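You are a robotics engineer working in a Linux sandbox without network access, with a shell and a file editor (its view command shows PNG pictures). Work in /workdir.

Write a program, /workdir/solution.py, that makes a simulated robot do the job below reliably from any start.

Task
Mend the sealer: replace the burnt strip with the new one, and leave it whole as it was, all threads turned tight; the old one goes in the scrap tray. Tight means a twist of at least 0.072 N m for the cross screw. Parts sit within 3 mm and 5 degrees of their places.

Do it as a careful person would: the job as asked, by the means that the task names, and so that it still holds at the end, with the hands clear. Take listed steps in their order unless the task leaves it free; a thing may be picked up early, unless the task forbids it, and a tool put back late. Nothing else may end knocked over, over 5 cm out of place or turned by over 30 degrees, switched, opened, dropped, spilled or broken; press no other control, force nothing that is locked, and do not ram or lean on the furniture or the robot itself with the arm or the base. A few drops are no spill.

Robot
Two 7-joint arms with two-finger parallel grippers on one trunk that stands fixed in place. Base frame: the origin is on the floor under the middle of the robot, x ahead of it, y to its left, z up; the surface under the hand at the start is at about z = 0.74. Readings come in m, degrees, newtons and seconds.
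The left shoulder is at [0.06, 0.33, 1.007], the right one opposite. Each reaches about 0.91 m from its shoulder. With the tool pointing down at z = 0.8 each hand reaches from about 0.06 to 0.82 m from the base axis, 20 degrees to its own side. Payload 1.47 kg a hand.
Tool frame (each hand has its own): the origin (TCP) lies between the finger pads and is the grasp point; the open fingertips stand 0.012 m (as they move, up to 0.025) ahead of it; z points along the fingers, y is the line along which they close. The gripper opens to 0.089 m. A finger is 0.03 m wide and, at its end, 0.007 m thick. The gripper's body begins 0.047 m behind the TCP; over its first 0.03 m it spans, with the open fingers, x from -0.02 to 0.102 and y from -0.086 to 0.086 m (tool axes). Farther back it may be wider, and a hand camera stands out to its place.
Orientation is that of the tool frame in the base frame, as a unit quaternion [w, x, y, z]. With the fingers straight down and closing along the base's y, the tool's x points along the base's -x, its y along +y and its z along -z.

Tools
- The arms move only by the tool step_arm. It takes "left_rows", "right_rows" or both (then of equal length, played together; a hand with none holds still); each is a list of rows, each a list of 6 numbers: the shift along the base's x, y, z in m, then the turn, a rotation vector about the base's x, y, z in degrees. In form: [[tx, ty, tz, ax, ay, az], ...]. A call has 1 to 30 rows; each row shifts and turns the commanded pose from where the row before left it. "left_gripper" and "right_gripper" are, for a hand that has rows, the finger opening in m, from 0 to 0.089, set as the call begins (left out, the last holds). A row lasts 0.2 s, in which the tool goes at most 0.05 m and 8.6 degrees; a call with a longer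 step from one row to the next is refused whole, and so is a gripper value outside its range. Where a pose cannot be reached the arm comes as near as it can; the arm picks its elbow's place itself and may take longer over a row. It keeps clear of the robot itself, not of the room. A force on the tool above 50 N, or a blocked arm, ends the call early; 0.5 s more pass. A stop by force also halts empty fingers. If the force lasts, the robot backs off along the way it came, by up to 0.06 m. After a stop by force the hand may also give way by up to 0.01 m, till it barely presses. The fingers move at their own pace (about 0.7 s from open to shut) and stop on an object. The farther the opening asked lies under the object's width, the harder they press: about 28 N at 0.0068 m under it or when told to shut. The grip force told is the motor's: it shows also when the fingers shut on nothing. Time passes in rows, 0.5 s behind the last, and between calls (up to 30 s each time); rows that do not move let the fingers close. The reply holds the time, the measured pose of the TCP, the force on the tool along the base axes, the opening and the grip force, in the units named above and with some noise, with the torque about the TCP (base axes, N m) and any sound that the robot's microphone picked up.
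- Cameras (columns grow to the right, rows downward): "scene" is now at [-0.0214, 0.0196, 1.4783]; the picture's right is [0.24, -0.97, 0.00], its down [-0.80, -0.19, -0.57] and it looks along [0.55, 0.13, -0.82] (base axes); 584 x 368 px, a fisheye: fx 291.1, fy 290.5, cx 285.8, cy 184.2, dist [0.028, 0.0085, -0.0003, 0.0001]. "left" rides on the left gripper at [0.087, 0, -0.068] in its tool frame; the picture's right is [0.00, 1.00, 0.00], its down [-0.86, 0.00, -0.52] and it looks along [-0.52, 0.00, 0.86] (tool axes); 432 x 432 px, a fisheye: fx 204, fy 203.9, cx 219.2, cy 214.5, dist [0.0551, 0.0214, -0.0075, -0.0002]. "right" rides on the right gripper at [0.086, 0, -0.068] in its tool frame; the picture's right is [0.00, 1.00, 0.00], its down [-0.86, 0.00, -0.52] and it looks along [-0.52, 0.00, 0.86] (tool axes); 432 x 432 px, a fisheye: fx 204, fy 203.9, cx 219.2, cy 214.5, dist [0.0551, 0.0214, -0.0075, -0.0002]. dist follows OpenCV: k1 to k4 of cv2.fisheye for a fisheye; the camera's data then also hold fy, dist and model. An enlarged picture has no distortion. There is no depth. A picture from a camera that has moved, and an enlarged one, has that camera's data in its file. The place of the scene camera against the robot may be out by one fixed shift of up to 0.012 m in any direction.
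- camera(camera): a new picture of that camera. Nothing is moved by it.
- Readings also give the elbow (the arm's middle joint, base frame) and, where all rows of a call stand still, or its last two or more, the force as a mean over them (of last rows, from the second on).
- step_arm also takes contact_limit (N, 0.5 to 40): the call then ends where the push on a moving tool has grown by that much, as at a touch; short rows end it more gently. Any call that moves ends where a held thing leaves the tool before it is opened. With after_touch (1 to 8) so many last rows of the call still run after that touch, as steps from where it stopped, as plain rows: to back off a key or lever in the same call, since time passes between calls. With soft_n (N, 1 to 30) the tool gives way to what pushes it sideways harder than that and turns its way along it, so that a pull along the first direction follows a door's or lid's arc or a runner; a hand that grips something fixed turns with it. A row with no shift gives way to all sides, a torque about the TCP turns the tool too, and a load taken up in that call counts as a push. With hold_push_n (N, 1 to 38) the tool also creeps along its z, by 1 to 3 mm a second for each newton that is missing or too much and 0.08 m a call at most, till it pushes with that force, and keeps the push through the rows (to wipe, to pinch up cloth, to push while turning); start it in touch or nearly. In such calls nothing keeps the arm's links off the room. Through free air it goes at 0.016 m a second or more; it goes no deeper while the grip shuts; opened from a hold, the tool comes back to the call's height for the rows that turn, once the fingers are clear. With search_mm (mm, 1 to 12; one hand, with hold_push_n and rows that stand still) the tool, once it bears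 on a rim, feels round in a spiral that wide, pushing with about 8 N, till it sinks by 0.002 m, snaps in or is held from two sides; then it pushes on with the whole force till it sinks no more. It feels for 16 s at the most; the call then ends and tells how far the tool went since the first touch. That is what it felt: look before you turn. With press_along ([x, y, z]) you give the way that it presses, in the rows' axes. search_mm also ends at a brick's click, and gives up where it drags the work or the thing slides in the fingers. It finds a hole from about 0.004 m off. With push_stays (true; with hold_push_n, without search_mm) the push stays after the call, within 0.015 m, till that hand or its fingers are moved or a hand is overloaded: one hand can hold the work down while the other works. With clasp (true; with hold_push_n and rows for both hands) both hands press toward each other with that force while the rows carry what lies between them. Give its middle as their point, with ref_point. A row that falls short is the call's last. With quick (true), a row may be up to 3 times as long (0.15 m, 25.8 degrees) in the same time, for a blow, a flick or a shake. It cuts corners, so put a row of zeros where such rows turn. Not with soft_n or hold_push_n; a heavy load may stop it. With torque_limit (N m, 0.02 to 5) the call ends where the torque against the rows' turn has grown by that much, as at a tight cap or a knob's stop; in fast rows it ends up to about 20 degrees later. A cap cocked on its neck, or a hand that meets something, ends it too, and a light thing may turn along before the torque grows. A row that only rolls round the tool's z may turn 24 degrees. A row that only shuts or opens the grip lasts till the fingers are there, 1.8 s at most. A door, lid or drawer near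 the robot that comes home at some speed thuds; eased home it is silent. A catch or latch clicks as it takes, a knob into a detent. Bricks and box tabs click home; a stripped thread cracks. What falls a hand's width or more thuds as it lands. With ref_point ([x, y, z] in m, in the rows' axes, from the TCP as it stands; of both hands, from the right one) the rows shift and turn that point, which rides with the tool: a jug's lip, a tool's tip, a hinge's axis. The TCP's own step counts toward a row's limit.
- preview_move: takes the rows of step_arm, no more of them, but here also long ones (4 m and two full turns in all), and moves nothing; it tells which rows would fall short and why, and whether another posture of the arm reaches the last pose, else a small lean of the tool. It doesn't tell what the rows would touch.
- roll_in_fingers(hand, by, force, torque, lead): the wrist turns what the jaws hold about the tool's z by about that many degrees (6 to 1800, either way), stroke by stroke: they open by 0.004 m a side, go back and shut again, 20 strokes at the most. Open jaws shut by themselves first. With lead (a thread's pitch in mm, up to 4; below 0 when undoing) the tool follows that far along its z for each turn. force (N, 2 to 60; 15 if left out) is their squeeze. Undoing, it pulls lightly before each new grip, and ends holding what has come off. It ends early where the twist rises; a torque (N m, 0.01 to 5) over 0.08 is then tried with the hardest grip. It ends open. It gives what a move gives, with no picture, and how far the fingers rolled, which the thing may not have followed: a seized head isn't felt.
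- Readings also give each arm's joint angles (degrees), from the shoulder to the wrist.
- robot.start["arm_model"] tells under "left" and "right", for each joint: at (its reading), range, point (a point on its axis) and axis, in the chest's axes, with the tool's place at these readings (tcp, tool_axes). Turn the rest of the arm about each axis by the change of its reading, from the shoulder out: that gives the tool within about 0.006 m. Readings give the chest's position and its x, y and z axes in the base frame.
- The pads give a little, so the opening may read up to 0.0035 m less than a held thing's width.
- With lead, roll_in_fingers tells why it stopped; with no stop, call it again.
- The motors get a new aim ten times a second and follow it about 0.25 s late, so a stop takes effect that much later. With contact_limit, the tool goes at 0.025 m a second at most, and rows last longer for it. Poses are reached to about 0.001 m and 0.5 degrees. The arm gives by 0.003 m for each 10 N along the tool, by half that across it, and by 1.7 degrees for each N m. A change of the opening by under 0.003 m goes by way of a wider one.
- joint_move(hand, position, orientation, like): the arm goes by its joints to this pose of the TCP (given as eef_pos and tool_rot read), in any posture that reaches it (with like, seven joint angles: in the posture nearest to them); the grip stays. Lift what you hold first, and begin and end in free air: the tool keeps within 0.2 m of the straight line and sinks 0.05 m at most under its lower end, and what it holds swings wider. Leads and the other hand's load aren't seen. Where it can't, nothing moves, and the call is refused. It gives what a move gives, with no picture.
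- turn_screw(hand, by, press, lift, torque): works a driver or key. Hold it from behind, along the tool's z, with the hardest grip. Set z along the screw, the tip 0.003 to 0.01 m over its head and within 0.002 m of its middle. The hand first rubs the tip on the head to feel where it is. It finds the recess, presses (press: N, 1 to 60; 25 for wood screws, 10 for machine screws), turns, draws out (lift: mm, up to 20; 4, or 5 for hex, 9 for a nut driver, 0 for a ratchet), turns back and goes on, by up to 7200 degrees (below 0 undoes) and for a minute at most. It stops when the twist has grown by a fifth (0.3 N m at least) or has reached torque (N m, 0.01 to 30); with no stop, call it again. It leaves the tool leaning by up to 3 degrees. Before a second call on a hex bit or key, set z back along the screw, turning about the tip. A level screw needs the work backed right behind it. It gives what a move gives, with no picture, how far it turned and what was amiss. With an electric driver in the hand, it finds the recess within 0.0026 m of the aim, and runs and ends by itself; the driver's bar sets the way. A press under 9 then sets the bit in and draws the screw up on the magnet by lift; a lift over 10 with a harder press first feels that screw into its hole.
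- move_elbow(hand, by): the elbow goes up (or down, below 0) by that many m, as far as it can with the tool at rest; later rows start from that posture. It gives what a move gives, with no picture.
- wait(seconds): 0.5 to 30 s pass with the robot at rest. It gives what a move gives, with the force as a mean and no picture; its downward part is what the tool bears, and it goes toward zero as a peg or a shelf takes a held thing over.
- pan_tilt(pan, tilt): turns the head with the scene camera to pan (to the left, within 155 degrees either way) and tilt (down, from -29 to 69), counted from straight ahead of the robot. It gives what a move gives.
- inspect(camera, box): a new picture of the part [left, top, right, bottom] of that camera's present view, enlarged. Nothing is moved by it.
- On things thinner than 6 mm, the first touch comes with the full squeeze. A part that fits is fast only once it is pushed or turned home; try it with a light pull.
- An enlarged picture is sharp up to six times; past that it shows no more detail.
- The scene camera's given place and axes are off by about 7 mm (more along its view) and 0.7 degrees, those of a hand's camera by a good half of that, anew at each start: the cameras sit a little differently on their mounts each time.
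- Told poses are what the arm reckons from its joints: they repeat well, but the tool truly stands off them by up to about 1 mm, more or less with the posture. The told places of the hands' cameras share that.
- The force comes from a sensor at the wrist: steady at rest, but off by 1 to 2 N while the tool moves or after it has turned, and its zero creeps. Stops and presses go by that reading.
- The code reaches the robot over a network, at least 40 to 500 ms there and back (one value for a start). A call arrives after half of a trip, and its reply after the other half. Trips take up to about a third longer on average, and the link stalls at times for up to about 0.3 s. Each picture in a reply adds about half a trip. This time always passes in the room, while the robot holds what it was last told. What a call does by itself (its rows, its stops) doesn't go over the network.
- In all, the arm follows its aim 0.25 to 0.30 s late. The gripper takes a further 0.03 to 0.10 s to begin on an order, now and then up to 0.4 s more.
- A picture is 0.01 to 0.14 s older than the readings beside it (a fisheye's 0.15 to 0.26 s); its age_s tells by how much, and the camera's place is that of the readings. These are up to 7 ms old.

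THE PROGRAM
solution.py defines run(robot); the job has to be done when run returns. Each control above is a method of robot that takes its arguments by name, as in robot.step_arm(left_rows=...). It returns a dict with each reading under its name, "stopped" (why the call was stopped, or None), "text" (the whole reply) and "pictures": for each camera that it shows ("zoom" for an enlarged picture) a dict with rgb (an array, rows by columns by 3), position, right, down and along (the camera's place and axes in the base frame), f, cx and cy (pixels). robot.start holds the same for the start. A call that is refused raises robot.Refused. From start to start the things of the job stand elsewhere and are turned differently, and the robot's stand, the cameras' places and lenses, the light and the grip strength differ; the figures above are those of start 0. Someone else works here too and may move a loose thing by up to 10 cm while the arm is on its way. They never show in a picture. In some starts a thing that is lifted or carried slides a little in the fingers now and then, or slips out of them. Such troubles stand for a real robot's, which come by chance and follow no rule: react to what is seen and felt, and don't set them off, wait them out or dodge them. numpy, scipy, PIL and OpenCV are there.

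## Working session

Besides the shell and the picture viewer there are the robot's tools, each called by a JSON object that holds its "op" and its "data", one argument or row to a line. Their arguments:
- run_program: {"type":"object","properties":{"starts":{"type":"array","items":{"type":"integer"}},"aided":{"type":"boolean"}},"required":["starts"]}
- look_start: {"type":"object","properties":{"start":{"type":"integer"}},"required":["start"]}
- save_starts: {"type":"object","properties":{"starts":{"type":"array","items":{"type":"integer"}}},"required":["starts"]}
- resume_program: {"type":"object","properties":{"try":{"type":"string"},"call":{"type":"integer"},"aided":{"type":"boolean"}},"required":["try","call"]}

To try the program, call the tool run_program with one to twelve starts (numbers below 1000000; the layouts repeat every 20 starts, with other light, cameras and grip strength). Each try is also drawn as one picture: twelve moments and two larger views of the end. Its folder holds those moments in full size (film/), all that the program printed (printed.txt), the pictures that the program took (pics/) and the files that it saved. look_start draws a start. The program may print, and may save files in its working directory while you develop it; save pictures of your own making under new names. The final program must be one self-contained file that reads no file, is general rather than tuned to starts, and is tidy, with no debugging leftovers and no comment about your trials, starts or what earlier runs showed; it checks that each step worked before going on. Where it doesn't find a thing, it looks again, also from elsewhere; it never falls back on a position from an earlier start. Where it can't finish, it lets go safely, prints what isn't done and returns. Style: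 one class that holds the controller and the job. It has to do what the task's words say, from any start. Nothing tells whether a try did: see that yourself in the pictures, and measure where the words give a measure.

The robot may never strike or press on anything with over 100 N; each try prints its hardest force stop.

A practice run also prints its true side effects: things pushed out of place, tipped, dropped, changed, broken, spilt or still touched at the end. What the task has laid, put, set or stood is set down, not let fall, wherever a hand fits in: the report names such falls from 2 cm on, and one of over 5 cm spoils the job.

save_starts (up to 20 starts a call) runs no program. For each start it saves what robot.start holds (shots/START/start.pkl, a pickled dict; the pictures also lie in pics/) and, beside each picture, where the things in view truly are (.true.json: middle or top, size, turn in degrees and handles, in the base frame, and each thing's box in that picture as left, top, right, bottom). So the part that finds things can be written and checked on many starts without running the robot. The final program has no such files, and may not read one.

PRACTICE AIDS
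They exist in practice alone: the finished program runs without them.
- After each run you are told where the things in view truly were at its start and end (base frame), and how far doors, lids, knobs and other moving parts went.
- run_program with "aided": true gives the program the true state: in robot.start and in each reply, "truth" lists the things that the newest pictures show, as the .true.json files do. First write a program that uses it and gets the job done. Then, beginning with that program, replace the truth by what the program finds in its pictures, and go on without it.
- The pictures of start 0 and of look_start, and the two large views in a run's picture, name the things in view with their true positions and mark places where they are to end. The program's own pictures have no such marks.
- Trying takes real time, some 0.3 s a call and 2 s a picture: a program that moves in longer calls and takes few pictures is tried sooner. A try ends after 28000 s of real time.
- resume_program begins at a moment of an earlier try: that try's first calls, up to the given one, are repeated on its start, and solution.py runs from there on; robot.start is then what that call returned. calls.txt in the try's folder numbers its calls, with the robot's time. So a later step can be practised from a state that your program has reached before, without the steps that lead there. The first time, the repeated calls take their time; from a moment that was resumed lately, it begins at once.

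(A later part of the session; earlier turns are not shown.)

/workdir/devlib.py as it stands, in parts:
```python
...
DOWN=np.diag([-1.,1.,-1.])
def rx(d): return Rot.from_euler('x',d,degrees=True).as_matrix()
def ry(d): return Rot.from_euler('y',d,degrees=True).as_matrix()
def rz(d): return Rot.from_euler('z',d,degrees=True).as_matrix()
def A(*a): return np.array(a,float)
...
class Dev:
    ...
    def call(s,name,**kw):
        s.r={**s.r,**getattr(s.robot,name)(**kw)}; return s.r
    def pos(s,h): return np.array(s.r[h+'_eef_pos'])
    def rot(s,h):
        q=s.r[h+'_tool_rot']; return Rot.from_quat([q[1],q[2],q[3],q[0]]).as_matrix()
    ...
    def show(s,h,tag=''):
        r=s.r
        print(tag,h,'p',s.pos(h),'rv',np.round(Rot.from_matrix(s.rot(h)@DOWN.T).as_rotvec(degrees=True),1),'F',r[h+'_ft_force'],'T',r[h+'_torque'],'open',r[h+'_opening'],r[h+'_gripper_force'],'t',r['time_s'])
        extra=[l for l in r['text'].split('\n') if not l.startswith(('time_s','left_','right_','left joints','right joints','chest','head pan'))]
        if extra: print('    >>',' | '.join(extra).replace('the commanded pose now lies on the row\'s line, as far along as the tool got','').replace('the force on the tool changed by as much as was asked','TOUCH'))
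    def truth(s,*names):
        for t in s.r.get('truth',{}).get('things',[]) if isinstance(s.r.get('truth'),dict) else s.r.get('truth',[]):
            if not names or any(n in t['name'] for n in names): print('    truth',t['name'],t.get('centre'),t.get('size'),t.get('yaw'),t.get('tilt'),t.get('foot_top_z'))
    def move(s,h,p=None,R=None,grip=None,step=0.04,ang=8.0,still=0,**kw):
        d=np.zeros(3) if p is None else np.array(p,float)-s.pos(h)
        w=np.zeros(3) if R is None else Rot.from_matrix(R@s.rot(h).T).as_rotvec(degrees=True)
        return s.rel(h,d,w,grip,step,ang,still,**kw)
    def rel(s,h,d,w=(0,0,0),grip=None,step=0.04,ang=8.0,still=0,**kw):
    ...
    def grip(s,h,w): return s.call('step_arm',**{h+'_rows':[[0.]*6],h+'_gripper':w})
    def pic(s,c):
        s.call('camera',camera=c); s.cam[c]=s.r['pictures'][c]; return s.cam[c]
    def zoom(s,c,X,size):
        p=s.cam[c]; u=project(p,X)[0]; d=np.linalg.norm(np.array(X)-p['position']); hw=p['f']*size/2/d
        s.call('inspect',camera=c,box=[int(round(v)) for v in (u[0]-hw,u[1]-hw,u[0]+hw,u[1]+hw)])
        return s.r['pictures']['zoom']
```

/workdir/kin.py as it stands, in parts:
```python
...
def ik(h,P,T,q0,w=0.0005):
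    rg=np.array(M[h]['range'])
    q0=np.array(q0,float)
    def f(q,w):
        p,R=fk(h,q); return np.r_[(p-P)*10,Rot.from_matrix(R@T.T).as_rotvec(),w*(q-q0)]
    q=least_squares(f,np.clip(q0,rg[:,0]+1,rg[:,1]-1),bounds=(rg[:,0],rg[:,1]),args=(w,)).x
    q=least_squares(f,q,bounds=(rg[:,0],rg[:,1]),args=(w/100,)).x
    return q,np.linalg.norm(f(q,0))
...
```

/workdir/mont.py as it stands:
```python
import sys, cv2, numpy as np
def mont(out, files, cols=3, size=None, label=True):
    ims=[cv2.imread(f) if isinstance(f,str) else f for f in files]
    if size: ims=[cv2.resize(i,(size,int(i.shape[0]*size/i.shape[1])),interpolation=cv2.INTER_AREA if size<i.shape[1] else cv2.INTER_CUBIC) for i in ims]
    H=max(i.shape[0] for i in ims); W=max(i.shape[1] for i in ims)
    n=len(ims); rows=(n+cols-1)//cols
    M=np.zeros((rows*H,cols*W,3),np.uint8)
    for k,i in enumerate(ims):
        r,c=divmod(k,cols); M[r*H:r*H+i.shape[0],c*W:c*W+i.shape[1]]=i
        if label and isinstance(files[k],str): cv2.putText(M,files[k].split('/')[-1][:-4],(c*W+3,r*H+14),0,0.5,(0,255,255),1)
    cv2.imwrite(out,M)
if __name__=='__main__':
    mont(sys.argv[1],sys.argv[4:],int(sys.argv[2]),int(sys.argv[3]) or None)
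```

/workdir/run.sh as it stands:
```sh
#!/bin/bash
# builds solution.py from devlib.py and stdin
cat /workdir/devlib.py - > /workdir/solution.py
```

View /workdir/v/a.png

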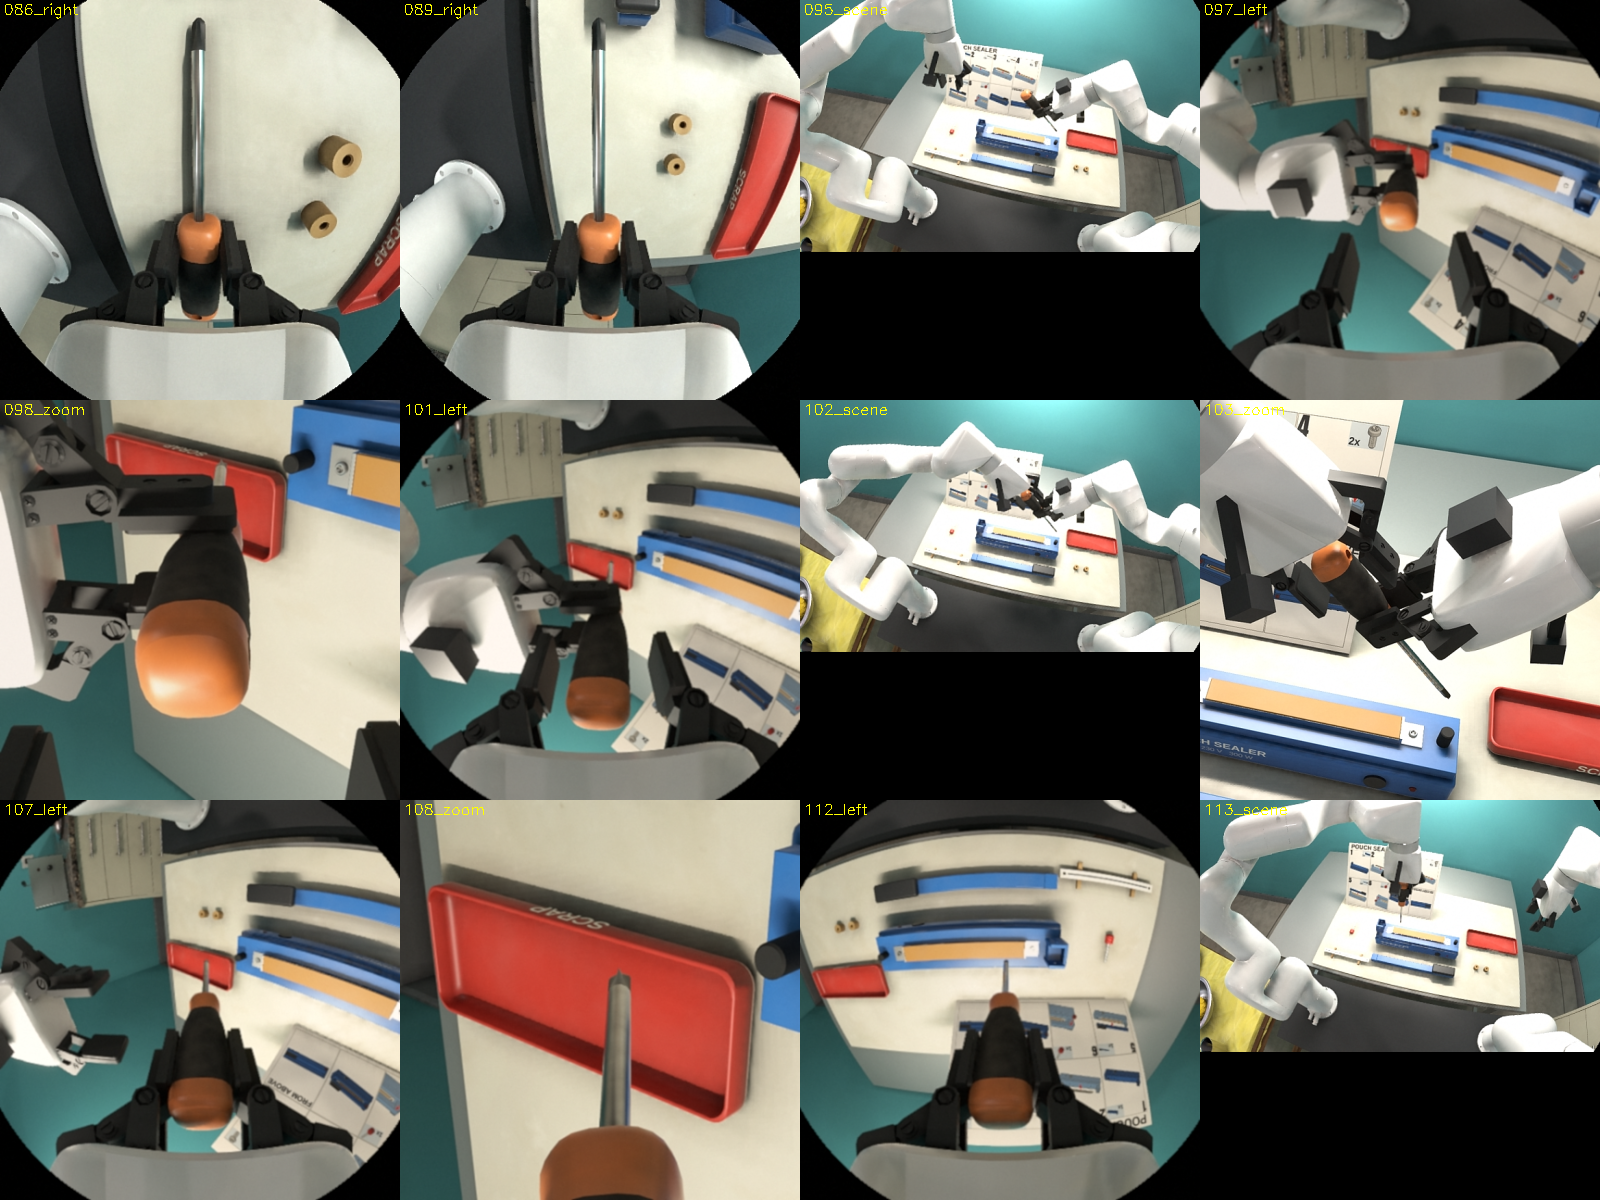

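```bash
cd /workdir
./run.sh <<'EOF'
def run(robot):
    d=Dev(robot); L,R='left','right'
    d.pic('scene'); d.pic(L)
    d.call('wait',seconds=0.5)
    off=A(-0.003,-0.007,-0.176)
    S=A(0.402,0.148,0.821)
    d.move(L,S-off+[0,0,0.05],DOWN)
    d.move(L,S-off+[0,0,0.006],DOWN);d.move(L,S-off+[0,0,0.006],DOWN); d.show(L)
    d.pic(L); d.zoom(L,S,0.05); d.zoom('scene',S,0.1); d.truth('screw')
    for i in range(4):
        d.call('turn_screw',hand=L,by=-1440,press=10,lift=4); d.show(L)
        d.pic(L); d.zoom(L,S,0.05); d.zoom('scene',S,0.1); d.truth('screw')
EOF
```

```text
(no output)
```

{"op": "resume_program", "data": {
  "try": "007_start0",
  "call": 90,
  "aided": true
}}

```text
start 0: the program ran to its end; ended at 381 s after 25 calls; force stops 0; side effects: sealer driver is still touched; picture: runs/008_start0/film.png
truly, at the start (base frame, m): new strip middle [0.272, 0.3, 0.764], turned -90.0 degrees; strip cover middle [0.402, 0.03, 0.82], turned -90.0 degrees; sealer arm middle [0.402, 0.027, 0.851], turned -90.0 degrees; hinge pin middle [0.395, 0.182, 0.846], turned -90.0 degrees; sealer scrap top [0.48, -0.305, 0.756], turned -90.0 degrees; sealer body middle [0.4, 0.03, 0.805], turned -90.0 degrees; scrap tray middle [0.48, -0.305, 0.762], turned -90.0 degrees; sealer board middle [0.467, 0.0, 0.754], turned -90.0 degrees; cross screwdriver middle [0.262, -0.27, 0.767], turned 90.0 degrees; leaflet middle [0.635, 0.2, 0.885], turned -90.0 degrees
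truly, at the end (base frame, m): new strip middle [0.272, 0.3, 0.764], turned -90.0 degrees; strip cover middle [0.402, 0.03, 0.82], turned -90.0 degrees; sealer arm middle [0.29, 0.027, 0.773], turned -90.0 degrees; hinge pin middle [0.412, 0.32, 0.761], turned -89.0 degrees; cross screw middle [0.402, 0.148, 0.813], turned -90.0 degrees; cross screw middle [0.402, -0.088, 0.813], turned -90.0 degrees; sealer scrap top [0.48, -0.305, 0.756], turned -90.0 degrees; cross screwdriver middle [0.407, 0.165, 0.916], turned 81.0 degrees; sealer body middle [0.401, 0.03, 0.805], turned -90.0 degrees; leaflet middle [0.635, 0.2, 0.885], turned -90.0 degrees; sealer board middle [0.467, 0.0, 0.754], turned -90.0 degrees; scrap tray middle [0.48, -0.305, 0.762], turned -90.0 degrees
 left p [0.4053 0.1556 1.0028] rv [0.1 0.  0.2] F [0.0, 0.0, -1.1] T [0.0, 0.01, 0.01] open 0.0293 27.5 t 118.2
    truth cross screw [0.402, 0.148, 0.813] [0.009, 0.009, 0.016] -90.0 0 [0.805, 0.821]
    truth cross screw [0.402, -0.088, 0.813] [0.009, 0.009, 0.016] -90.0 0 [0.805, 0.821]
    truth cross screwdriver [0.403, 0.153, 0.929] [0.204, 0.034, 0.031] -94.0 87 [0.826, 1.031]
 left p [0.4011 0.1635 0.995 ] rv [ -1.   -0.5 -52.9] F [0.3, 0.0, -1.2] T [-0.01, 0.05, 0.01] open 0.0293 27.4 t 195.6
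    >> turned: -151.0
    truth cross screw [0.402, 0.148, 0.813] [0.009, 0.009, 0.016] -90.0 0 [0.805, 0.821]
    truth cross screwdriver [0.397, 0.162, 0.921] [0.204, 0.034, 0.031] -130.0 87 [0.818, 1.024]
 left p [0.4043 0.1657 0.9917] rv [ -0.5   0.  -68.7] F [0.3, 0.0, -1.0] T [-0.01, 0.05, 0.02] open 0.0293 28.0 t 250.9
    >> turned: -1089.0 | stopped: it comes no further out
    truth cross screw [0.402, 0.148, 0.813] [0.009, 0.009, 0.016] -90.0 0 [0.805, 0.821]
    truth cross screwdriver [0.4, 0.165, 0.921] [0.204, 0.034, 0.031] -153.0 86 [0.818, 1.024]
 left p [0.4065 0.1635 0.9874] rv [ 0.1 -0.1 84.3] F [0.1, 0.1, -0.1] T [0.01, 0.04, 0.01] open 0.0293 27.2 t 315.4
    >> turned: 0.0 | stopped: the bit has found no recess
    truth cross screw [0.402, 0.148, 0.813] [0.009, 0.009, 0.016] -90.0 0 [0.805, 0.821]
    truth cross screwdriver [0.41, 0.162, 0.916] [0.204, 0.034, 0.031] 0.0 87 [0.814, 1.019]
 left p [0.4042 0.1617 0.9874] rv [  0.3  -0.9 148.2] F [0.2, 0.4, 0.2] T [0.01, 0.03, 0.01] open 0.0293 27.6 t 379.8
    >> turned: 0.0 | stopped: the bit has found no recess
    truth cross screw [0.402, 0.148, 0.813] [0.009, 0.009, 0.016] -90.0 0 [0.805, 0.821]
    truth cross screw [0.402, -0.088, 0.813] [0.009, 0.009, 0.016] -90.0 0 [0.805, 0.821]
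    truth cross screwdriver [0.407, 0.165, 0.916] [0.204, 0.034, 0.031] 81.0 86 [0.813, 1.02]
```

```bash
cd /workdir; python3 mont.py v/a.png 5 330 $(ls runs/008_start0/pics/*zoom.png | awk 'NR%2==1') $(ls runs/008_start0/pics/*zoom.png | awk 'NR%2==0'); sed -n 88,104p runs/008_start0/calls.txt | tr '\n' ';'
```

```text
88 107.4 s inspect;89 109.6 s step_arm;90 112.5 s step_arm;91 112.8 s camera;92 113.2 s camera;93 114.7 s wait;94 116.0 s step_arm;95 117.2 s step_arm;96 118.2 s step_arm;97 118.5 s camera;98 119.0 s inspect;99 119.4 s inspect;100 195.6 s turn_screw;101 195.9 s camera;102 196.4 s inspect;103 196.8 s inspect;104 250.9 s turn_screw;
```

View /workdir/v/a.png

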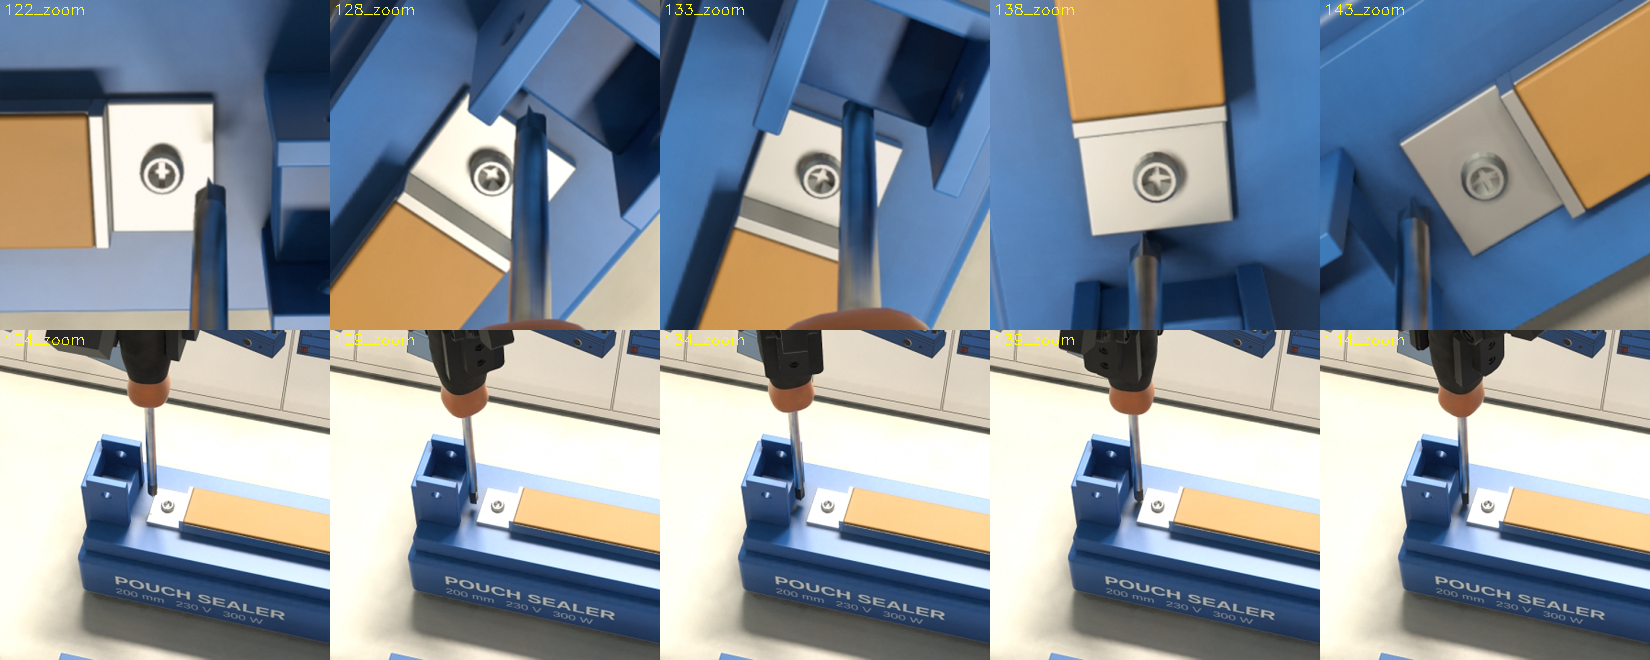

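```bash
cd /workdir; ./run.sh <<'EOF'
def run(robot):
    d=Dev(robot); L,R='left','right'
    d.pic('scene'); d.pic(L)
    d.call('wait',seconds=0.5)
    S=A(0.402,0.148,0.821)
    d.move(L,[0.4063,0.1482,1.003],DOWN);d.move(L,[0.4063,0.1482,1.003],DOWN); d.show(L)
    d.pic(L); d.zoom(L,S,0.05); d.zoom('scene',S,0.1); d.truth('screw')
    for i in range(4):
        d.call('turn_screw',hand=L,by=-3600,press=10,lift=4); d.show(L); print(d.r['left_joint angles'])
        d.pic(L); d.zoom(L,S,0.05); d.zoom('scene',S,0.1); d.truth('screw')
        if d.r['stopped']: break
    d.rel(L,[0,0,0.02]); d.pic(L); d.zoom(L,S,0.05); d.zoom('scene',S,0.1); d.truth('screw')
EOF
```

```text
(no output)
```

{"op": "resume_program", "data": {
  "try": "008_start0",
  "call": 96,
  "aided": true
}}

```text
start 0: the program ran to its end; ended at 324 s after 28 calls; force stops 0; side effects: sealer driver is still touched; picture: runs/009_start0/film.png
truly, at the start (base frame, m): new strip middle [0.272, 0.3, 0.764], turned -90.0 degrees; strip cover middle [0.402, 0.03, 0.82], turned -90.0 degrees; sealer arm middle [0.402, 0.027, 0.851], turned -90.0 degrees; hinge pin middle [0.395, 0.182, 0.846], turned -90.0 degrees; sealer scrap top [0.48, -0.305, 0.756], turned -90.0 degrees; sealer body middle [0.4, 0.03, 0.805], turned -90.0 degrees; scrap tray middle [0.48, -0.305, 0.762], turned -90.0 degrees; sealer board middle [0.467, 0.0, 0.754], turned -90.0 degrees; cross screwdriver middle [0.262, -0.27, 0.767], turned 90.0 degrees; leaflet middle [0.635, 0.2, 0.885], turned -90.0 degrees
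truly, at the end (base frame, m): new strip middle [0.272, 0.3, 0.764], turned -90.0 degrees; strip cover middle [0.402, 0.03, 0.82], turned -90.0 degrees; sealer arm middle [0.29, 0.027, 0.773], turned -90.0 degrees; hinge pin middle [0.412, 0.32, 0.761], turned -89.0 degrees; cross screw middle [0.402, 0.148, 0.818], turned -93.0 degrees; sealer scrap top [0.48, -0.305, 0.756], turned -90.0 degrees; cross screwdriver middle [0.398, 0.146, 0.95], turned -77.0 degrees; sealer body middle [0.401, 0.03, 0.805], turned -90.0 degrees; leaflet middle [0.635, 0.2, 0.885], turned -90.0 degrees; sealer board middle [0.467, 0.0, 0.754], turned -90.0 degrees; scrap tray middle [0.48, -0.305, 0.762], turned -90.0 degrees
 left p [0.4053 0.1484 1.0028] rv [ 0.1  0.  -0.3] F [0.2, -0.1, -1.2] T [0.01, 0.03, 0.01] open 0.0293 27.8 t 122.4
    truth cross screw [0.402, 0.148, 0.813] [0.009, 0.009, 0.016] -90.0 0 [0.805, 0.821]
    truth cross screw [0.402, -0.088, 0.813] [0.009, 0.009, 0.016] -90.0 0 [0.805, 0.821]
    truth cross screwdriver [0.403, 0.146, 0.929] [0.204, 0.034, 0.031] -94.0 87 [0.826, 1.032]
 left p [0.4012 0.1501 0.9981] rv [ -1.2  -0.1 -60.3] F [0.1, -0.1, -1.3] T [-0.01, 0.02, 0.01] open 0.0293 27.7 t 191.2
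    >> turned: -571.0
[20.7, -17.4, 5.8, 129.5, 3.1, 67.8, 144.8]
    truth cross screw [0.402, 0.148, 0.814] [0.009, 0.009, 0.016] -137.0 0 [0.806, 0.822]
    truth cross screwdriver [0.397, 0.148, 0.926] [0.204, 0.034, 0.031] -134.0 86 [0.823, 1.029]
 left p [0.4002 0.1511 1.0004] rv [ -1.   -0.4 -62.3] F [0.1, 0.2, -1.0] T [-0.03, 0.01, 0.01] open 0.0293 27.6 t 248.1
    >> turned: -1028.0
[4.9, -19.0, 19.8, 129.5, 7.9, 68.4, 138.6]
    truth cross screw [0.402, 0.148, 0.816] [0.009, 0.009, 0.016] 41.0 0 [0.808, 0.824]
    truth cross screwdriver [0.397, 0.148, 0.929] [0.204, 0.034, 0.031] -125.0 86 [0.826, 1.032]
 left p [0.4008 0.1506 0.9966] rv [ -0.8  -0.1 -66. ] F [0.2, 0.2, -1.2] T [-0.05, 0.03, 0.02] open 0.0293 27.1 t 261.8
    >> turned: 0.0 | stopped: the bit has found no recess
[-1.5, -19.4, 25.6, 129.5, 9.7, 68.4, 133.3]
    truth cross screw [0.402, 0.148, 0.817] [0.009, 0.009, 0.016] -142.0 0 [0.809, 0.825]
    truth cross screwdriver [0.397, 0.149, 0.929] [0.204, 0.034, 0.031] -128.0 86 [0.826, 1.032]
 left p [0.4    0.1495 0.9979] rv [ -0.3   0.3 -10.6] F [-0.2, -0.1, -0.6] T [0.0, -0.03, 0.01] open 0.0293 27.8 t 319.9
    >> turned: -603.0
[-36.7, -32.2, 53.5, 128.0, 26.9, 74.6, 173.9]
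    truth cross screw [0.402, 0.148, 0.818] [0.009, 0.009, 0.016] -93.0 0 [0.81, 0.826]
    truth cross screwdriver [0.398, 0.146, 0.93] [0.204, 0.034, 0.031] -78.0 86 [0.826, 1.033]
    truth cross screw [0.402, 0.148, 0.818] [0.009, 0.009, 0.016] -93.0 0 [0.81, 0.826]
    truth cross screwdriver [0.398, 0.146, 0.95] [0.204, 0.034, 0.031] -77.0 86 [0.846, 1.053]
```

```bash
cd /workdir
./run.sh <<'EOF'
import time
def run(robot):
    t0=time.time(); d=Dev(robot); L,R='left','right'
    b=[t for t in robot.start['truth'] if t['name']=='sealer body'][0]['centre']
    B=A(b[0]+0.0015,b[1],0.814)
    out=[]
    def shot(h,X,size):
        p=d.zoom(h,X,size); out.append(dict(hand=h,pic=p,pos=d.pos(h),rot=d.rot(h),w=d.r[h+'_opening']))
    def full(h):
        p=d.pic(h); out.append(dict(hand=h,pic=p,pos=d.pos(h),rot=d.rot(h),w=d.r[h+'_opening']))
    d.move(R,[0.36,-0.36,1.1],DOWN)
    for yaw,P in ((0,[0.0,0.10,0.13]),(0,[0.0,-0.10,0.13]),(90,[0,0.17,0.13]),(90,[0,-0.08,0.13]),(180,[-0.04,0.1,0.13])):
        d.move(L,B+P,rz(yaw)@DOWN,still=1); d.show(L); full(L)
        shot(L,B+[0,0.14*np.sign(P[1]),0],0.14)
    d.move(L,B+[-0.12,0.05,0.05],rz(90)@DOWN)
    for w in (0.089,0.05,0.01):
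        d.grip(L,w); d.call('wait',seconds=0.5); full(L)
        for sg in (-1,1): shot(L,d.pos(L)+d.rot(L)@[0,sg*(w/2+0.003),0.008],0.06)
    pickle.dump(dict(shots=out,B=B),open('shots.pkl','wb'))
    print('wall',t0,time.time(),time.time()-t0,d.r['time_s'])
EOF
```

```text
(no output)
```

{"op": "run_program", "data": {
  "starts": [0,21,23,35],
  "aided": true
}}

```text
start 0: the program ran to its end; ended at 35 s after 32 calls; force stops 0; side effects: none; picture: runs/010_start0/film.png
truly, at the start (base frame, m): new strip middle [0.272, 0.3, 0.764], turned -90.0 degrees; strip cover middle [0.402, 0.03, 0.82], turned -90.0 degrees; sealer arm middle [0.402, 0.027, 0.851], turned -90.0 degrees; hinge pin middle [0.395, 0.182, 0.846], turned -90.0 degrees; sealer scrap top [0.48, -0.305, 0.756], turned -90.0 degrees; sealer body middle [0.4, 0.03, 0.805], turned -90.0 degrees; scrap tray middle [0.48, -0.305, 0.762], turned -90.0 degrees; sealer board middle [0.467, 0.0, 0.754], turned -90.0 degrees; cross screwdriver middle [0.262, -0.27, 0.767], turned 90.0 degrees; leaflet middle [0.635, 0.2, 0.885], turned -90.0 degrees
truly, at the end (base frame, m): new strip middle [0.272, 0.3, 0.764], turned -90.0 degrees; strip cover middle [0.402, 0.03, 0.82], turned -90.0 degrees; sealer arm middle [0.402, 0.027, 0.851], turned -90.0 degrees; hinge pin middle [0.395, 0.182, 0.846], turned -90.0 degrees; cross screw middle [0.402, 0.148, 0.813], turned -90.0 degrees; sealer scrap top [0.48, -0.305, 0.756], turned -90.0 degrees; sealer body middle [0.4, 0.03, 0.805], turned -90.0 degrees; sealer board middle [0.467, 0.0, 0.754], turned -90.0 degrees; cross screwdriver middle [0.262, -0.27, 0.767], turned 90.0 degrees; leaflet middle [0.635, 0.2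, 0.885], turned -90.0 degrees; scrap tray middle [0.48, -0.305, 0.762], turned -90.0 degrees
 left p [0.4017 0.1301 0.944 ] rv [0.1 0.1 0. ] F [0.1, -0.1, -0.1] T [0.01, 0.02, 0.0] open 0.0889 0.2 t 4.1
 left p [ 0.4013 -0.0703  0.9441] rv [0.1 0.  0. ] F [-0.2, 0.2, -0.3] T [-0.03, -0.03, -0.01] open 0.0889 0.1 t 7.2
 left p [0.4011 0.1998 0.9437] rv [ 0.1 -0.1 90.1] F [0.1, 0.1, -0.3] T [-0.02, 0.01, 0.01] open 0.0889 0.1 t 11.6
 left p [ 0.402  -0.05    0.9438] rv [-0.1 -0.1 89.9] F [0.0, 0.3, -0.2] T [-0.04, 0.0, 0.0] open 0.0889 0.2 t 14.9
 left p [0.3613 0.1298 0.944 ] rv [   0.2    0.2 -179.9] F [-0.2, 0.2, -0.1] T [-0.03, -0.03, 0.0] open 0.0889 0.2 t 19.2
wall 1797984108.8478472 1797984138.0361845 29.188338041305542 33.8

start 21: the program ran to its end; ended at 37 s after 32 calls; force stops 0; side effects: none; picture: runs/010_start21/film.png
truly, at the start (base frame, m): new strip middle [0.272, 0.35, 0.764], turned -90.0 degrees; strip cover middle [0.402, 0.08, 0.82], turned -90.0 degrees; sealer arm middle [0.402, 0.077, 0.851], turned -90.0 degrees; hinge pin middle [0.395, 0.232, 0.846], turned -90.0 degrees; sealer scrap top [0.48, -0.255, 0.756], turned -90.0 degrees; leaflet middle [0.635, 0.25, 0.885], turned -90.0 degrees; sealer body middle [0.401, 0.08, 0.805], turned -90.0 degrees; sealer board middle [0.467, 0.05, 0.754], turned -90.0 degrees; cross screwdriver middle [0.262, -0.22, 0.767], turned 90.0 degrees; scrap tray middle [0.48, -0.255, 0.762], turned -90.0 degrees
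truly, at the end (base frame, m): new strip middle [0.272, 0.35, 0.764], turned -90.0 degrees; strip cover middle [0.402, 0.08, 0.82], turned -90.0 degrees; sealer arm middle [0.402, 0.077, 0.851], turned -90.0 degrees; hinge pin middle [0.395, 0.232, 0.846], turned -90.0 degrees; cross screw middle [0.402, 0.198, 0.813], turned -90.0 degrees; sealer scrap top [0.48, -0.255, 0.756], turned -90.0 degrees; sealer body middle [0.401, 0.08, 0.805], turned -90.0 degrees; sealer board middle [0.467, 0.05, 0.754], turned -90.0 degrees; leaflet middle [0.635, 0.25, 0.885], turned -90.0 degrees; cross screwdriver middle [0.262, -0.22, 0.767], turned 90.0 degrees; scrap tray middle [0.48, -0.255, 0.762], turned -90.0 degrees
 left p [0.4024 0.1798 0.944 ] rv [ 0.1  0.1 -0.1] F [0.5, 0.2, 0.1] T [-0.03, 0.07, -0.01] open 0.0889 0.0 t 4.4
 left p [ 0.4017 -0.02    0.9436] rv [ 0.1  0.1 -0.1] F [0.2, 0.3, 0.1] T [-0.05, 0.04, -0.01] open 0.0889 0.0 t 7.5
 left p [0.4035 0.2502 0.9438] rv [-0.3 -0.1 90.2] F [1.1, 2.9, -1.7] T [-0.34, 0.11, 0.01] open 0.0889 0.0 t 12.1
 left p [ 0.4026 -0.0008  0.9439] rv [ 0.  -0.3 90.2] F [1.1, 3.3, -1.3] T [-0.38, 0.13, 0.0] open 0.0889 0.3 t 15.6
 left p [0.3632 0.1814 0.9445] rv [  -0.2   -0.5 -179.9] F [1.6, 4.6, -2.5] T [-0.55, 0.19, 0.01] open 0.0889 0.1 t 20.1
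wall 1797984108.6899726 1797984139.2017176 30.51174569129944 35.6

start 23: the program ran to its end; ended at 34 s after 32 calls; force stops 0; side effects: none; picture: runs/010_start23/film.png
truly, at the start (base frame, m): new strip middle [0.272, 0.25, 0.764], turned -90.0 degrees; strip cover middle [0.402, -0.02, 0.82], turned -90.0 degrees; sealer arm middle [0.402, -0.023, 0.851], turned -90.0 degrees; hinge pin middle [0.395, 0.132, 0.846], turned -90.0 degrees; sealer scrap top [0.48, -0.355, 0.756], turned -90.0 degrees; sealer body middle [0.4, -0.02, 0.805], turned -90.0 degrees; leaflet middle [0.635, 0.15, 0.885], turned -90.0 degrees; cross screwdriver middle [0.262, -0.32, 0.767], turned 90.0 degrees; sealer board middle [0.467, -0.05, 0.754], turned -90.0 degrees; scrap tray middle [0.48, -0.355, 0.762], turned -90.0 degrees
truly, at the end (base frame, m): new strip middle [0.272, 0.25, 0.764], turned -90.0 degrees; strip cover middle [0.402, -0.02, 0.82], turned -90.0 degrees; sealer arm middle [0.402, -0.023, 0.851], turned -90.0 degrees; hinge pin middle [0.395, 0.132, 0.846], turned -90.0 degrees; cross screw middle [0.402, 0.098, 0.813], turned -90.0 degrees; sealer scrap top [0.48, -0.355, 0.756], turned -90.0 degrees; sealer body middle [0.4, -0.02, 0.805], turned -90.0 degrees; sealer board middle [0.467, -0.05, 0.754], turned -90.0 degrees; cross screwdriver middle [0.262, -0.32, 0.767], turned 90.0 degrees; scrap tray middle [0.48, -0.355, 0.762], turned -90.0 degrees; leaflet middle [0.635, 0.15, 0.885], turned -90.0 degrees
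 left p [0.4008 0.0803 0.9433] rv [0.1 0.1 0. ] F [-0.1, -0.1, 0.1] T [0.02, 0.0, 0.0] open 0.0888 0.0 t 3.8
 left p [ 0.4019 -0.1217  0.9441] rv [0.1 0.  0. ] F [0.2, -0.6, -0.1] T [0.08, 0.04, 0.0] open 0.0888 0.1 t 6.8
 left p [0.402  0.1505 0.9444] rv [-0.3 -0.4 90.2] F [-0.1, -0.2, -0.4] T [0.04, -0.02, 0.01] open 0.0888 0.1 t 11.0
 left p [ 0.4004 -0.0999  0.9432] rv [ 0.3  0.  89.8] F [-0.8, -0.3, -0.4] T [0.05, -0.11, 0.01] open 0.0888 0.0 t 14.3
 left p [0.3631 0.0798 0.9451] rv [   0.5   -0.  -180. ] F [-0.3, -0.1, -0.3] T [0.04, -0.04, 0.01] open 0.0888 0.0 t 18.6
wall 1797984108.6887703 1797984137.2125826 28.523812770843506 33.0

start 35: the program ran to its end; ended at 33 s after 32 calls; force stops 0; side effects: none; picture: runs/010_start35/film.png
truly, at the start (base frame, m): new strip middle [0.372, 0.25, 0.764], turned -90.0 degrees; strip cover middle [0.502, -0.02, 0.82], turned -90.0 degrees; sealer arm middle [0.502, -0.023, 0.851], turned -90.0 degrees; hinge pin middle [0.495, 0.132, 0.846], turned -90.0 degrees; sealer scrap top [0.58, -0.355, 0.756], turned -90.0 degrees; sealer body middle [0.5, -0.02, 0.805], turned -90.0 degrees; cross screwdriver middle [0.362, -0.32, 0.767], turned 90.0 degrees; sealer board middle [0.567, -0.05, 0.754], turned -90.0 degrees
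truly, at the end (base frame, m): new strip middle [0.372, 0.25, 0.764], turned -90.0 degrees; strip cover middle [0.502, -0.02, 0.82], turned -90.0 degrees; sealer arm middle [0.502, -0.023, 0.851], turned -90.0 degrees; hinge pin middle [0.495, 0.132, 0.846], turned -90.0 degrees; cross screw middle [0.502, 0.098, 0.813], turned -90.0 degrees; cross screw middle [0.502, -0.138, 0.813], turned -90.0 degrees; sealer scrap top [0.58, -0.355, 0.756], turned -90.0 degrees; sealer body middle [0.5, -0.02, 0.805], turned -90.0 degrees; sealer board middle [0.567, -0.05, 0.754], turned -90.0 degrees; cross screwdriver middle [0.362, -0.32, 0.767], turned 90.0 degrees; leaflet middle [0.735, 0.15, 0.885], turned -90.0 degrees; scrap tray middle [0.58, -0.355, 0.762], turned -90.0 degrees
 left p [0.5017 0.0798 0.9433] rv [0.  0.1 0.1] F [0.0, 0.0, 0.2] T [0.0, 0.02, 0.02] open 0.0888 0.0 t 4.2
 left p [ 0.5016 -0.1207  0.9446] rv [0.  0.1 0.1] F [0.3, 0.0, -0.1] T [-0.01, 0.05, 0.01] open 0.0888 0.0 t 6.9
 left p [0.5021 0.1513 0.9431] rv [ 0.1  0.1 89.8] F [0.5, -0.4, 0.3] T [0.07, 0.1, -0.01] open 0.0888 0.0 t 11.0
 left p [ 0.5006 -0.1003  0.9437] rv [ 0.1 -0.3 89.8] F [0.1, -0.2, 0.0] T [0.04, 0.04, -0.01] open 0.0888 0.1 t 14.0
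 left p [0.4609 0.0793 0.9436] rv [   0.4   -0.2 -179.9] F [0.6, -0.2, 0.3] T [0.03, 0.11, -0.01] open 0.0888 0.1 t 18.1
wall 1797984109.3978026 1797984136.3726366 26.97483491897583 31.4
```

```bash
cd /workdir; ls runs; grep -h wall runs/01*/printed.txt
```

```text
002_start0
003_start0
004_start0
005_start0
006_start0
007_start0
008_start0
009_start0
010_start0
010_start21
010_start23
010_start35
wall 1797984108.8478472 1797984138.0361845 29.188338041305542 33.8
wall 1797984108.6899726 1797984139.2017176 30.51174569129944 35.6
wall 1797984108.6887703 1797984137.2125826 28.523812770843506 33.0
wall 1797984109.3978026 1797984136.3726366 26.97483491897583 31.4
```

```bash
cd /workdir
python3 mont.py v/a.png 6 290 $(ls runs/009_start0/pics/*zoom.png | awk 'NR%2==1') $(ls runs/010_start0/pics/*zoom.png | tail -6) $(ls runs/010_start23/pics/*zoom.png | head -5); ls runs/010_start0
```

```text
calls.txt
film
film.png
pics
printed.txt
shots.pkl
solution.py
```

View /workdir/v/a.png

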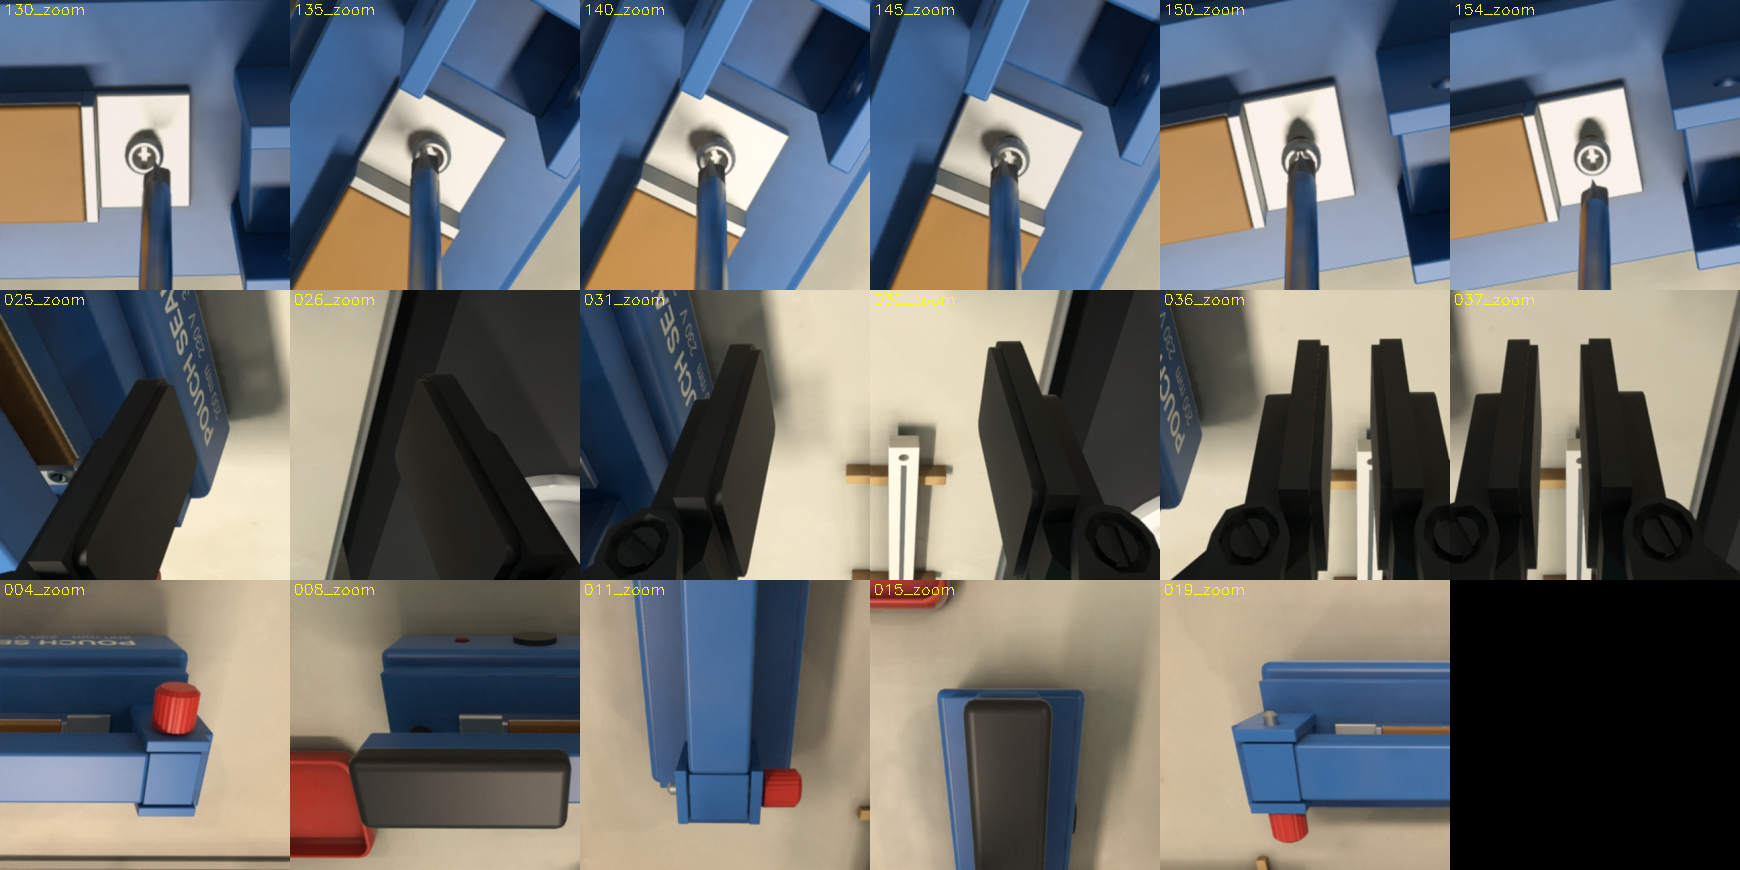

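```bash
cd /workdir; tail -6 runs/009_start0/calls.txt | tr '\n' ';'; ./run.sh <<'EOF'
import time
def run(robot):
    d=Dev(robot); L,R='left','right'
    d.pic('scene'); d.pic(L)
    d.call('wait',seconds=0.5)
    S=A(0.402,0.148,0.825)
    def level(tip=0.176):
        t=d.pos(L)+d.rot(L)[:,2]*tip
        x=d.rot(L)[:,0]; T=rz(np.degrees(np.arctan2(-x[1],-x[0])))@DOWN
        d.move(L,t+[0,0,tip+0.003],T)
    d.rel(L,[0,0,-0.017])
    for k in range(2):
        for i in range(7):
            t0=time.time()
            d.call('turn_screw',hand=L,by=-7200,press=10,lift=4); d.show(L); print(d.r['left_joint angles'],d.r['stopped'],time.time()-t0)
            txt=d.r['text']
            d.pic(L); d.zoom(L,S,0.05); d.truth('cross screw')
            if 'no further' in txt: break
            level()
        d.rel(L,[0,0,0.02]); d.pic(L); d.zoom(L,S,0.05); d.zoom('scene',S,0.1); d.truth('screw')
        if k==0:
            level(); d.rel(L,[0,-0.236,0]); S=A(0.402,-0.088,0.825); d.move(L,[*d.pos(L)[:2],1.003]);  d.pic(L); d.zoom(L,S,0.05)
EOF
```

```text
119 320.6 s inspect;120 321.1 s inspect;121 322.3 s step_arm;122 322.6 s camera;123 323.0 s inspect;124 323.5 s inspect;
```

{"op": "resume_program", "data": {
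  "try": "009_start0",
  "call": 121,
  "aided": true
}}

```text
start 0: the program ran to its end; ended at 718 s after 39 calls; force stops 0; side effects: sealer driver is still touched; picture: runs/011_start0/film.png
truly, at the start (base frame, m): new strip middle [0.272, 0.3, 0.764], turned -90.0 degrees; strip cover middle [0.402, 0.03, 0.82], turned -90.0 degrees; sealer arm middle [0.402, 0.027, 0.851], turned -90.0 degrees; hinge pin middle [0.395, 0.182, 0.846], turned -90.0 degrees; sealer scrap top [0.48, -0.305, 0.756], turned -90.0 degrees; sealer body middle [0.4, 0.03, 0.805], turned -90.0 degrees; scrap tray middle [0.48, -0.305, 0.762], turned -90.0 degrees; sealer board middle [0.467, 0.0, 0.754], turned -90.0 degrees; cross screwdriver middle [0.262, -0.27, 0.767], turned 90.0 degrees; leaflet middle [0.635, 0.2, 0.885], turned -90.0 degrees
truly, at the end (base frame, m): new strip middle [0.272, 0.3, 0.764], turned -90.0 degrees; strip cover middle [0.402, 0.03, 0.82], turned -90.0 degrees; sealer arm middle [0.29, 0.027, 0.773], turned -90.0 degrees; hinge pin middle [0.412, 0.32, 0.761], turned -89.0 degrees; cross screw middle [0.402, 0.148, 0.818], turned -91.0 degrees; sealer scrap top [0.48, -0.305, 0.756], turned -90.0 degrees; cross screwdriver middle [0.396, -0.088, 0.95], turned -116.0 degrees; sealer body middle [0.401, 0.03, 0.805], turned -90.0 degrees; sealer board middle [0.467, 0.0, 0.754], turned -90.0 degrees; scrap tray middle [0.48, -0.305, 0.762], turned -90.0 degrees; leaflet middle [0.635, 0.2, 0.885], turned -90.0 degrees
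.7, 140.9] None 70.2710223197937
    truth cross screw [0.402, 0.148, 0.818] [0.009, 0.009, 0.016] -91.0 0 [0.81, 0.826]
    truth cross screw [0.402, -0.088, 0.813] [0.009, 0.009, 0.016] 7.0 0 [0.805, 0.821]
    truth cross screwdriver [0.391, -0.094, 0.925] [0.204, 0.034, 0.031] -105.0 87 [0.821, 1.028]
 left p [ 0.4023 -0.0884  0.9954] rv [  0.    0.4 -49.9] F [0.0, 0.1, -1.3] T [-0.03, 0.0, 0.03] open 0.0293 28.2 t 549.7
    >> turned: -694.0
[-69.9, -61.1, 80.0, 91.4, 60.4, 98.3, 144.1] None 67.55873584747314
    truth cross screw [0.402, 0.148, 0.818] [0.009, 0.009, 0.016] -91.0 0 [0.81, 0.826]
    truth cross screw [0.402, -0.088, 0.815] [0.009, 0.009, 0.016] -36.0 0 [0.807, 0.823]
    truth cross screwdriver [0.399, -0.09, 0.927] [0.204, 0.034, 0.031] -122.0 87 [0.824, 1.03]
 left p [ 0.3996 -0.0881  0.9923] rv [  0.1  -0.2 -53.6] F [0.0, 0.1, -1.3] T [-0.03, 0.01, 0.04] open 0.0293 27.7 t 605.7
    >> turned: -443.0
[-68.1, -58.7, 81.8, 93.1, 58.1, 95.2, 141.3] None 59.5339515209198
    truth cross screw [0.402, 0.148, 0.818] [0.009, 0.009, 0.016] -91.0 0 [0.81, 0.826]
    truth cross screw [0.402, -0.088, 0.816] [0.009, 0.009, 0.016] -128.0 0 [0.808, 0.824]
    truth cross screwdriver [0.396, -0.089, 0.928] [0.204, 0.034, 0.031] -121.0 87 [0.825, 1.031]
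 left p [ 0.3999 -0.0873  0.9927] rv [ -0.2  -0.2 -44.7] F [0.1, 0.1, -1.3] T [-0.02, 0.04, 0.04] open 0.0293 27.8 t 655.6
    >> turned: -281.0
[-68.4, -60.1, 80.6, 93.1, 59.6, 96.4, 149.5] None 48.22338032722473
    truth cross screw [0.402, 0.148, 0.818] [0.009, 0.009, 0.016] -91.0 0 [0.81, 0.826]
    truth cross screw [0.402, -0.088, 0.817] [0.009, 0.009, 0.016] -30.0 0 [0.809, 0.825]
    truth cross screwdriver [0.397, -0.089, 0.93] [0.204, 0.034, 0.031] -108.0 87 [0.826, 1.033]
 left p [ 0.4009 -0.0867  0.9932] rv [  0.    0.1 -49.5] F [0.2, 0.0, -1.2] T [-0.02, 0.04, 0.03] open 0.0293 28.3 t 714.9
    >> turned: -543.0 | stopped: it comes no further out
[-68.7, -58.9, 81.5, 92.7, 58.5, 96.0, 144.9] it comes no further out 57.17482662200928
    truth cross screw [0.402, 0.148, 0.818] [0.009, 0.009, 0.016] -91.0 0 [0.81, 0.826]
    truth cross screw [0.402, -0.088, 0.818] [0.009, 0.009, 0.016] -46.0 0 [0.81, 0.826]
    truth cross screwdriver [0.397, -0.088, 0.93] [0.204, 0.034, 0.031] -115.0 87 [0.827, 1.033]
    truth cross screw [0.402, 0.148, 0.818] [0.009, 0.009, 0.016] -91.0 0 [0.81, 0.826]
    truth cross screwdriver [0.396, -0.088, 0.95] [0.204, 0.034, 0.031] -116.0 87 [0.847, 1.054]
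```

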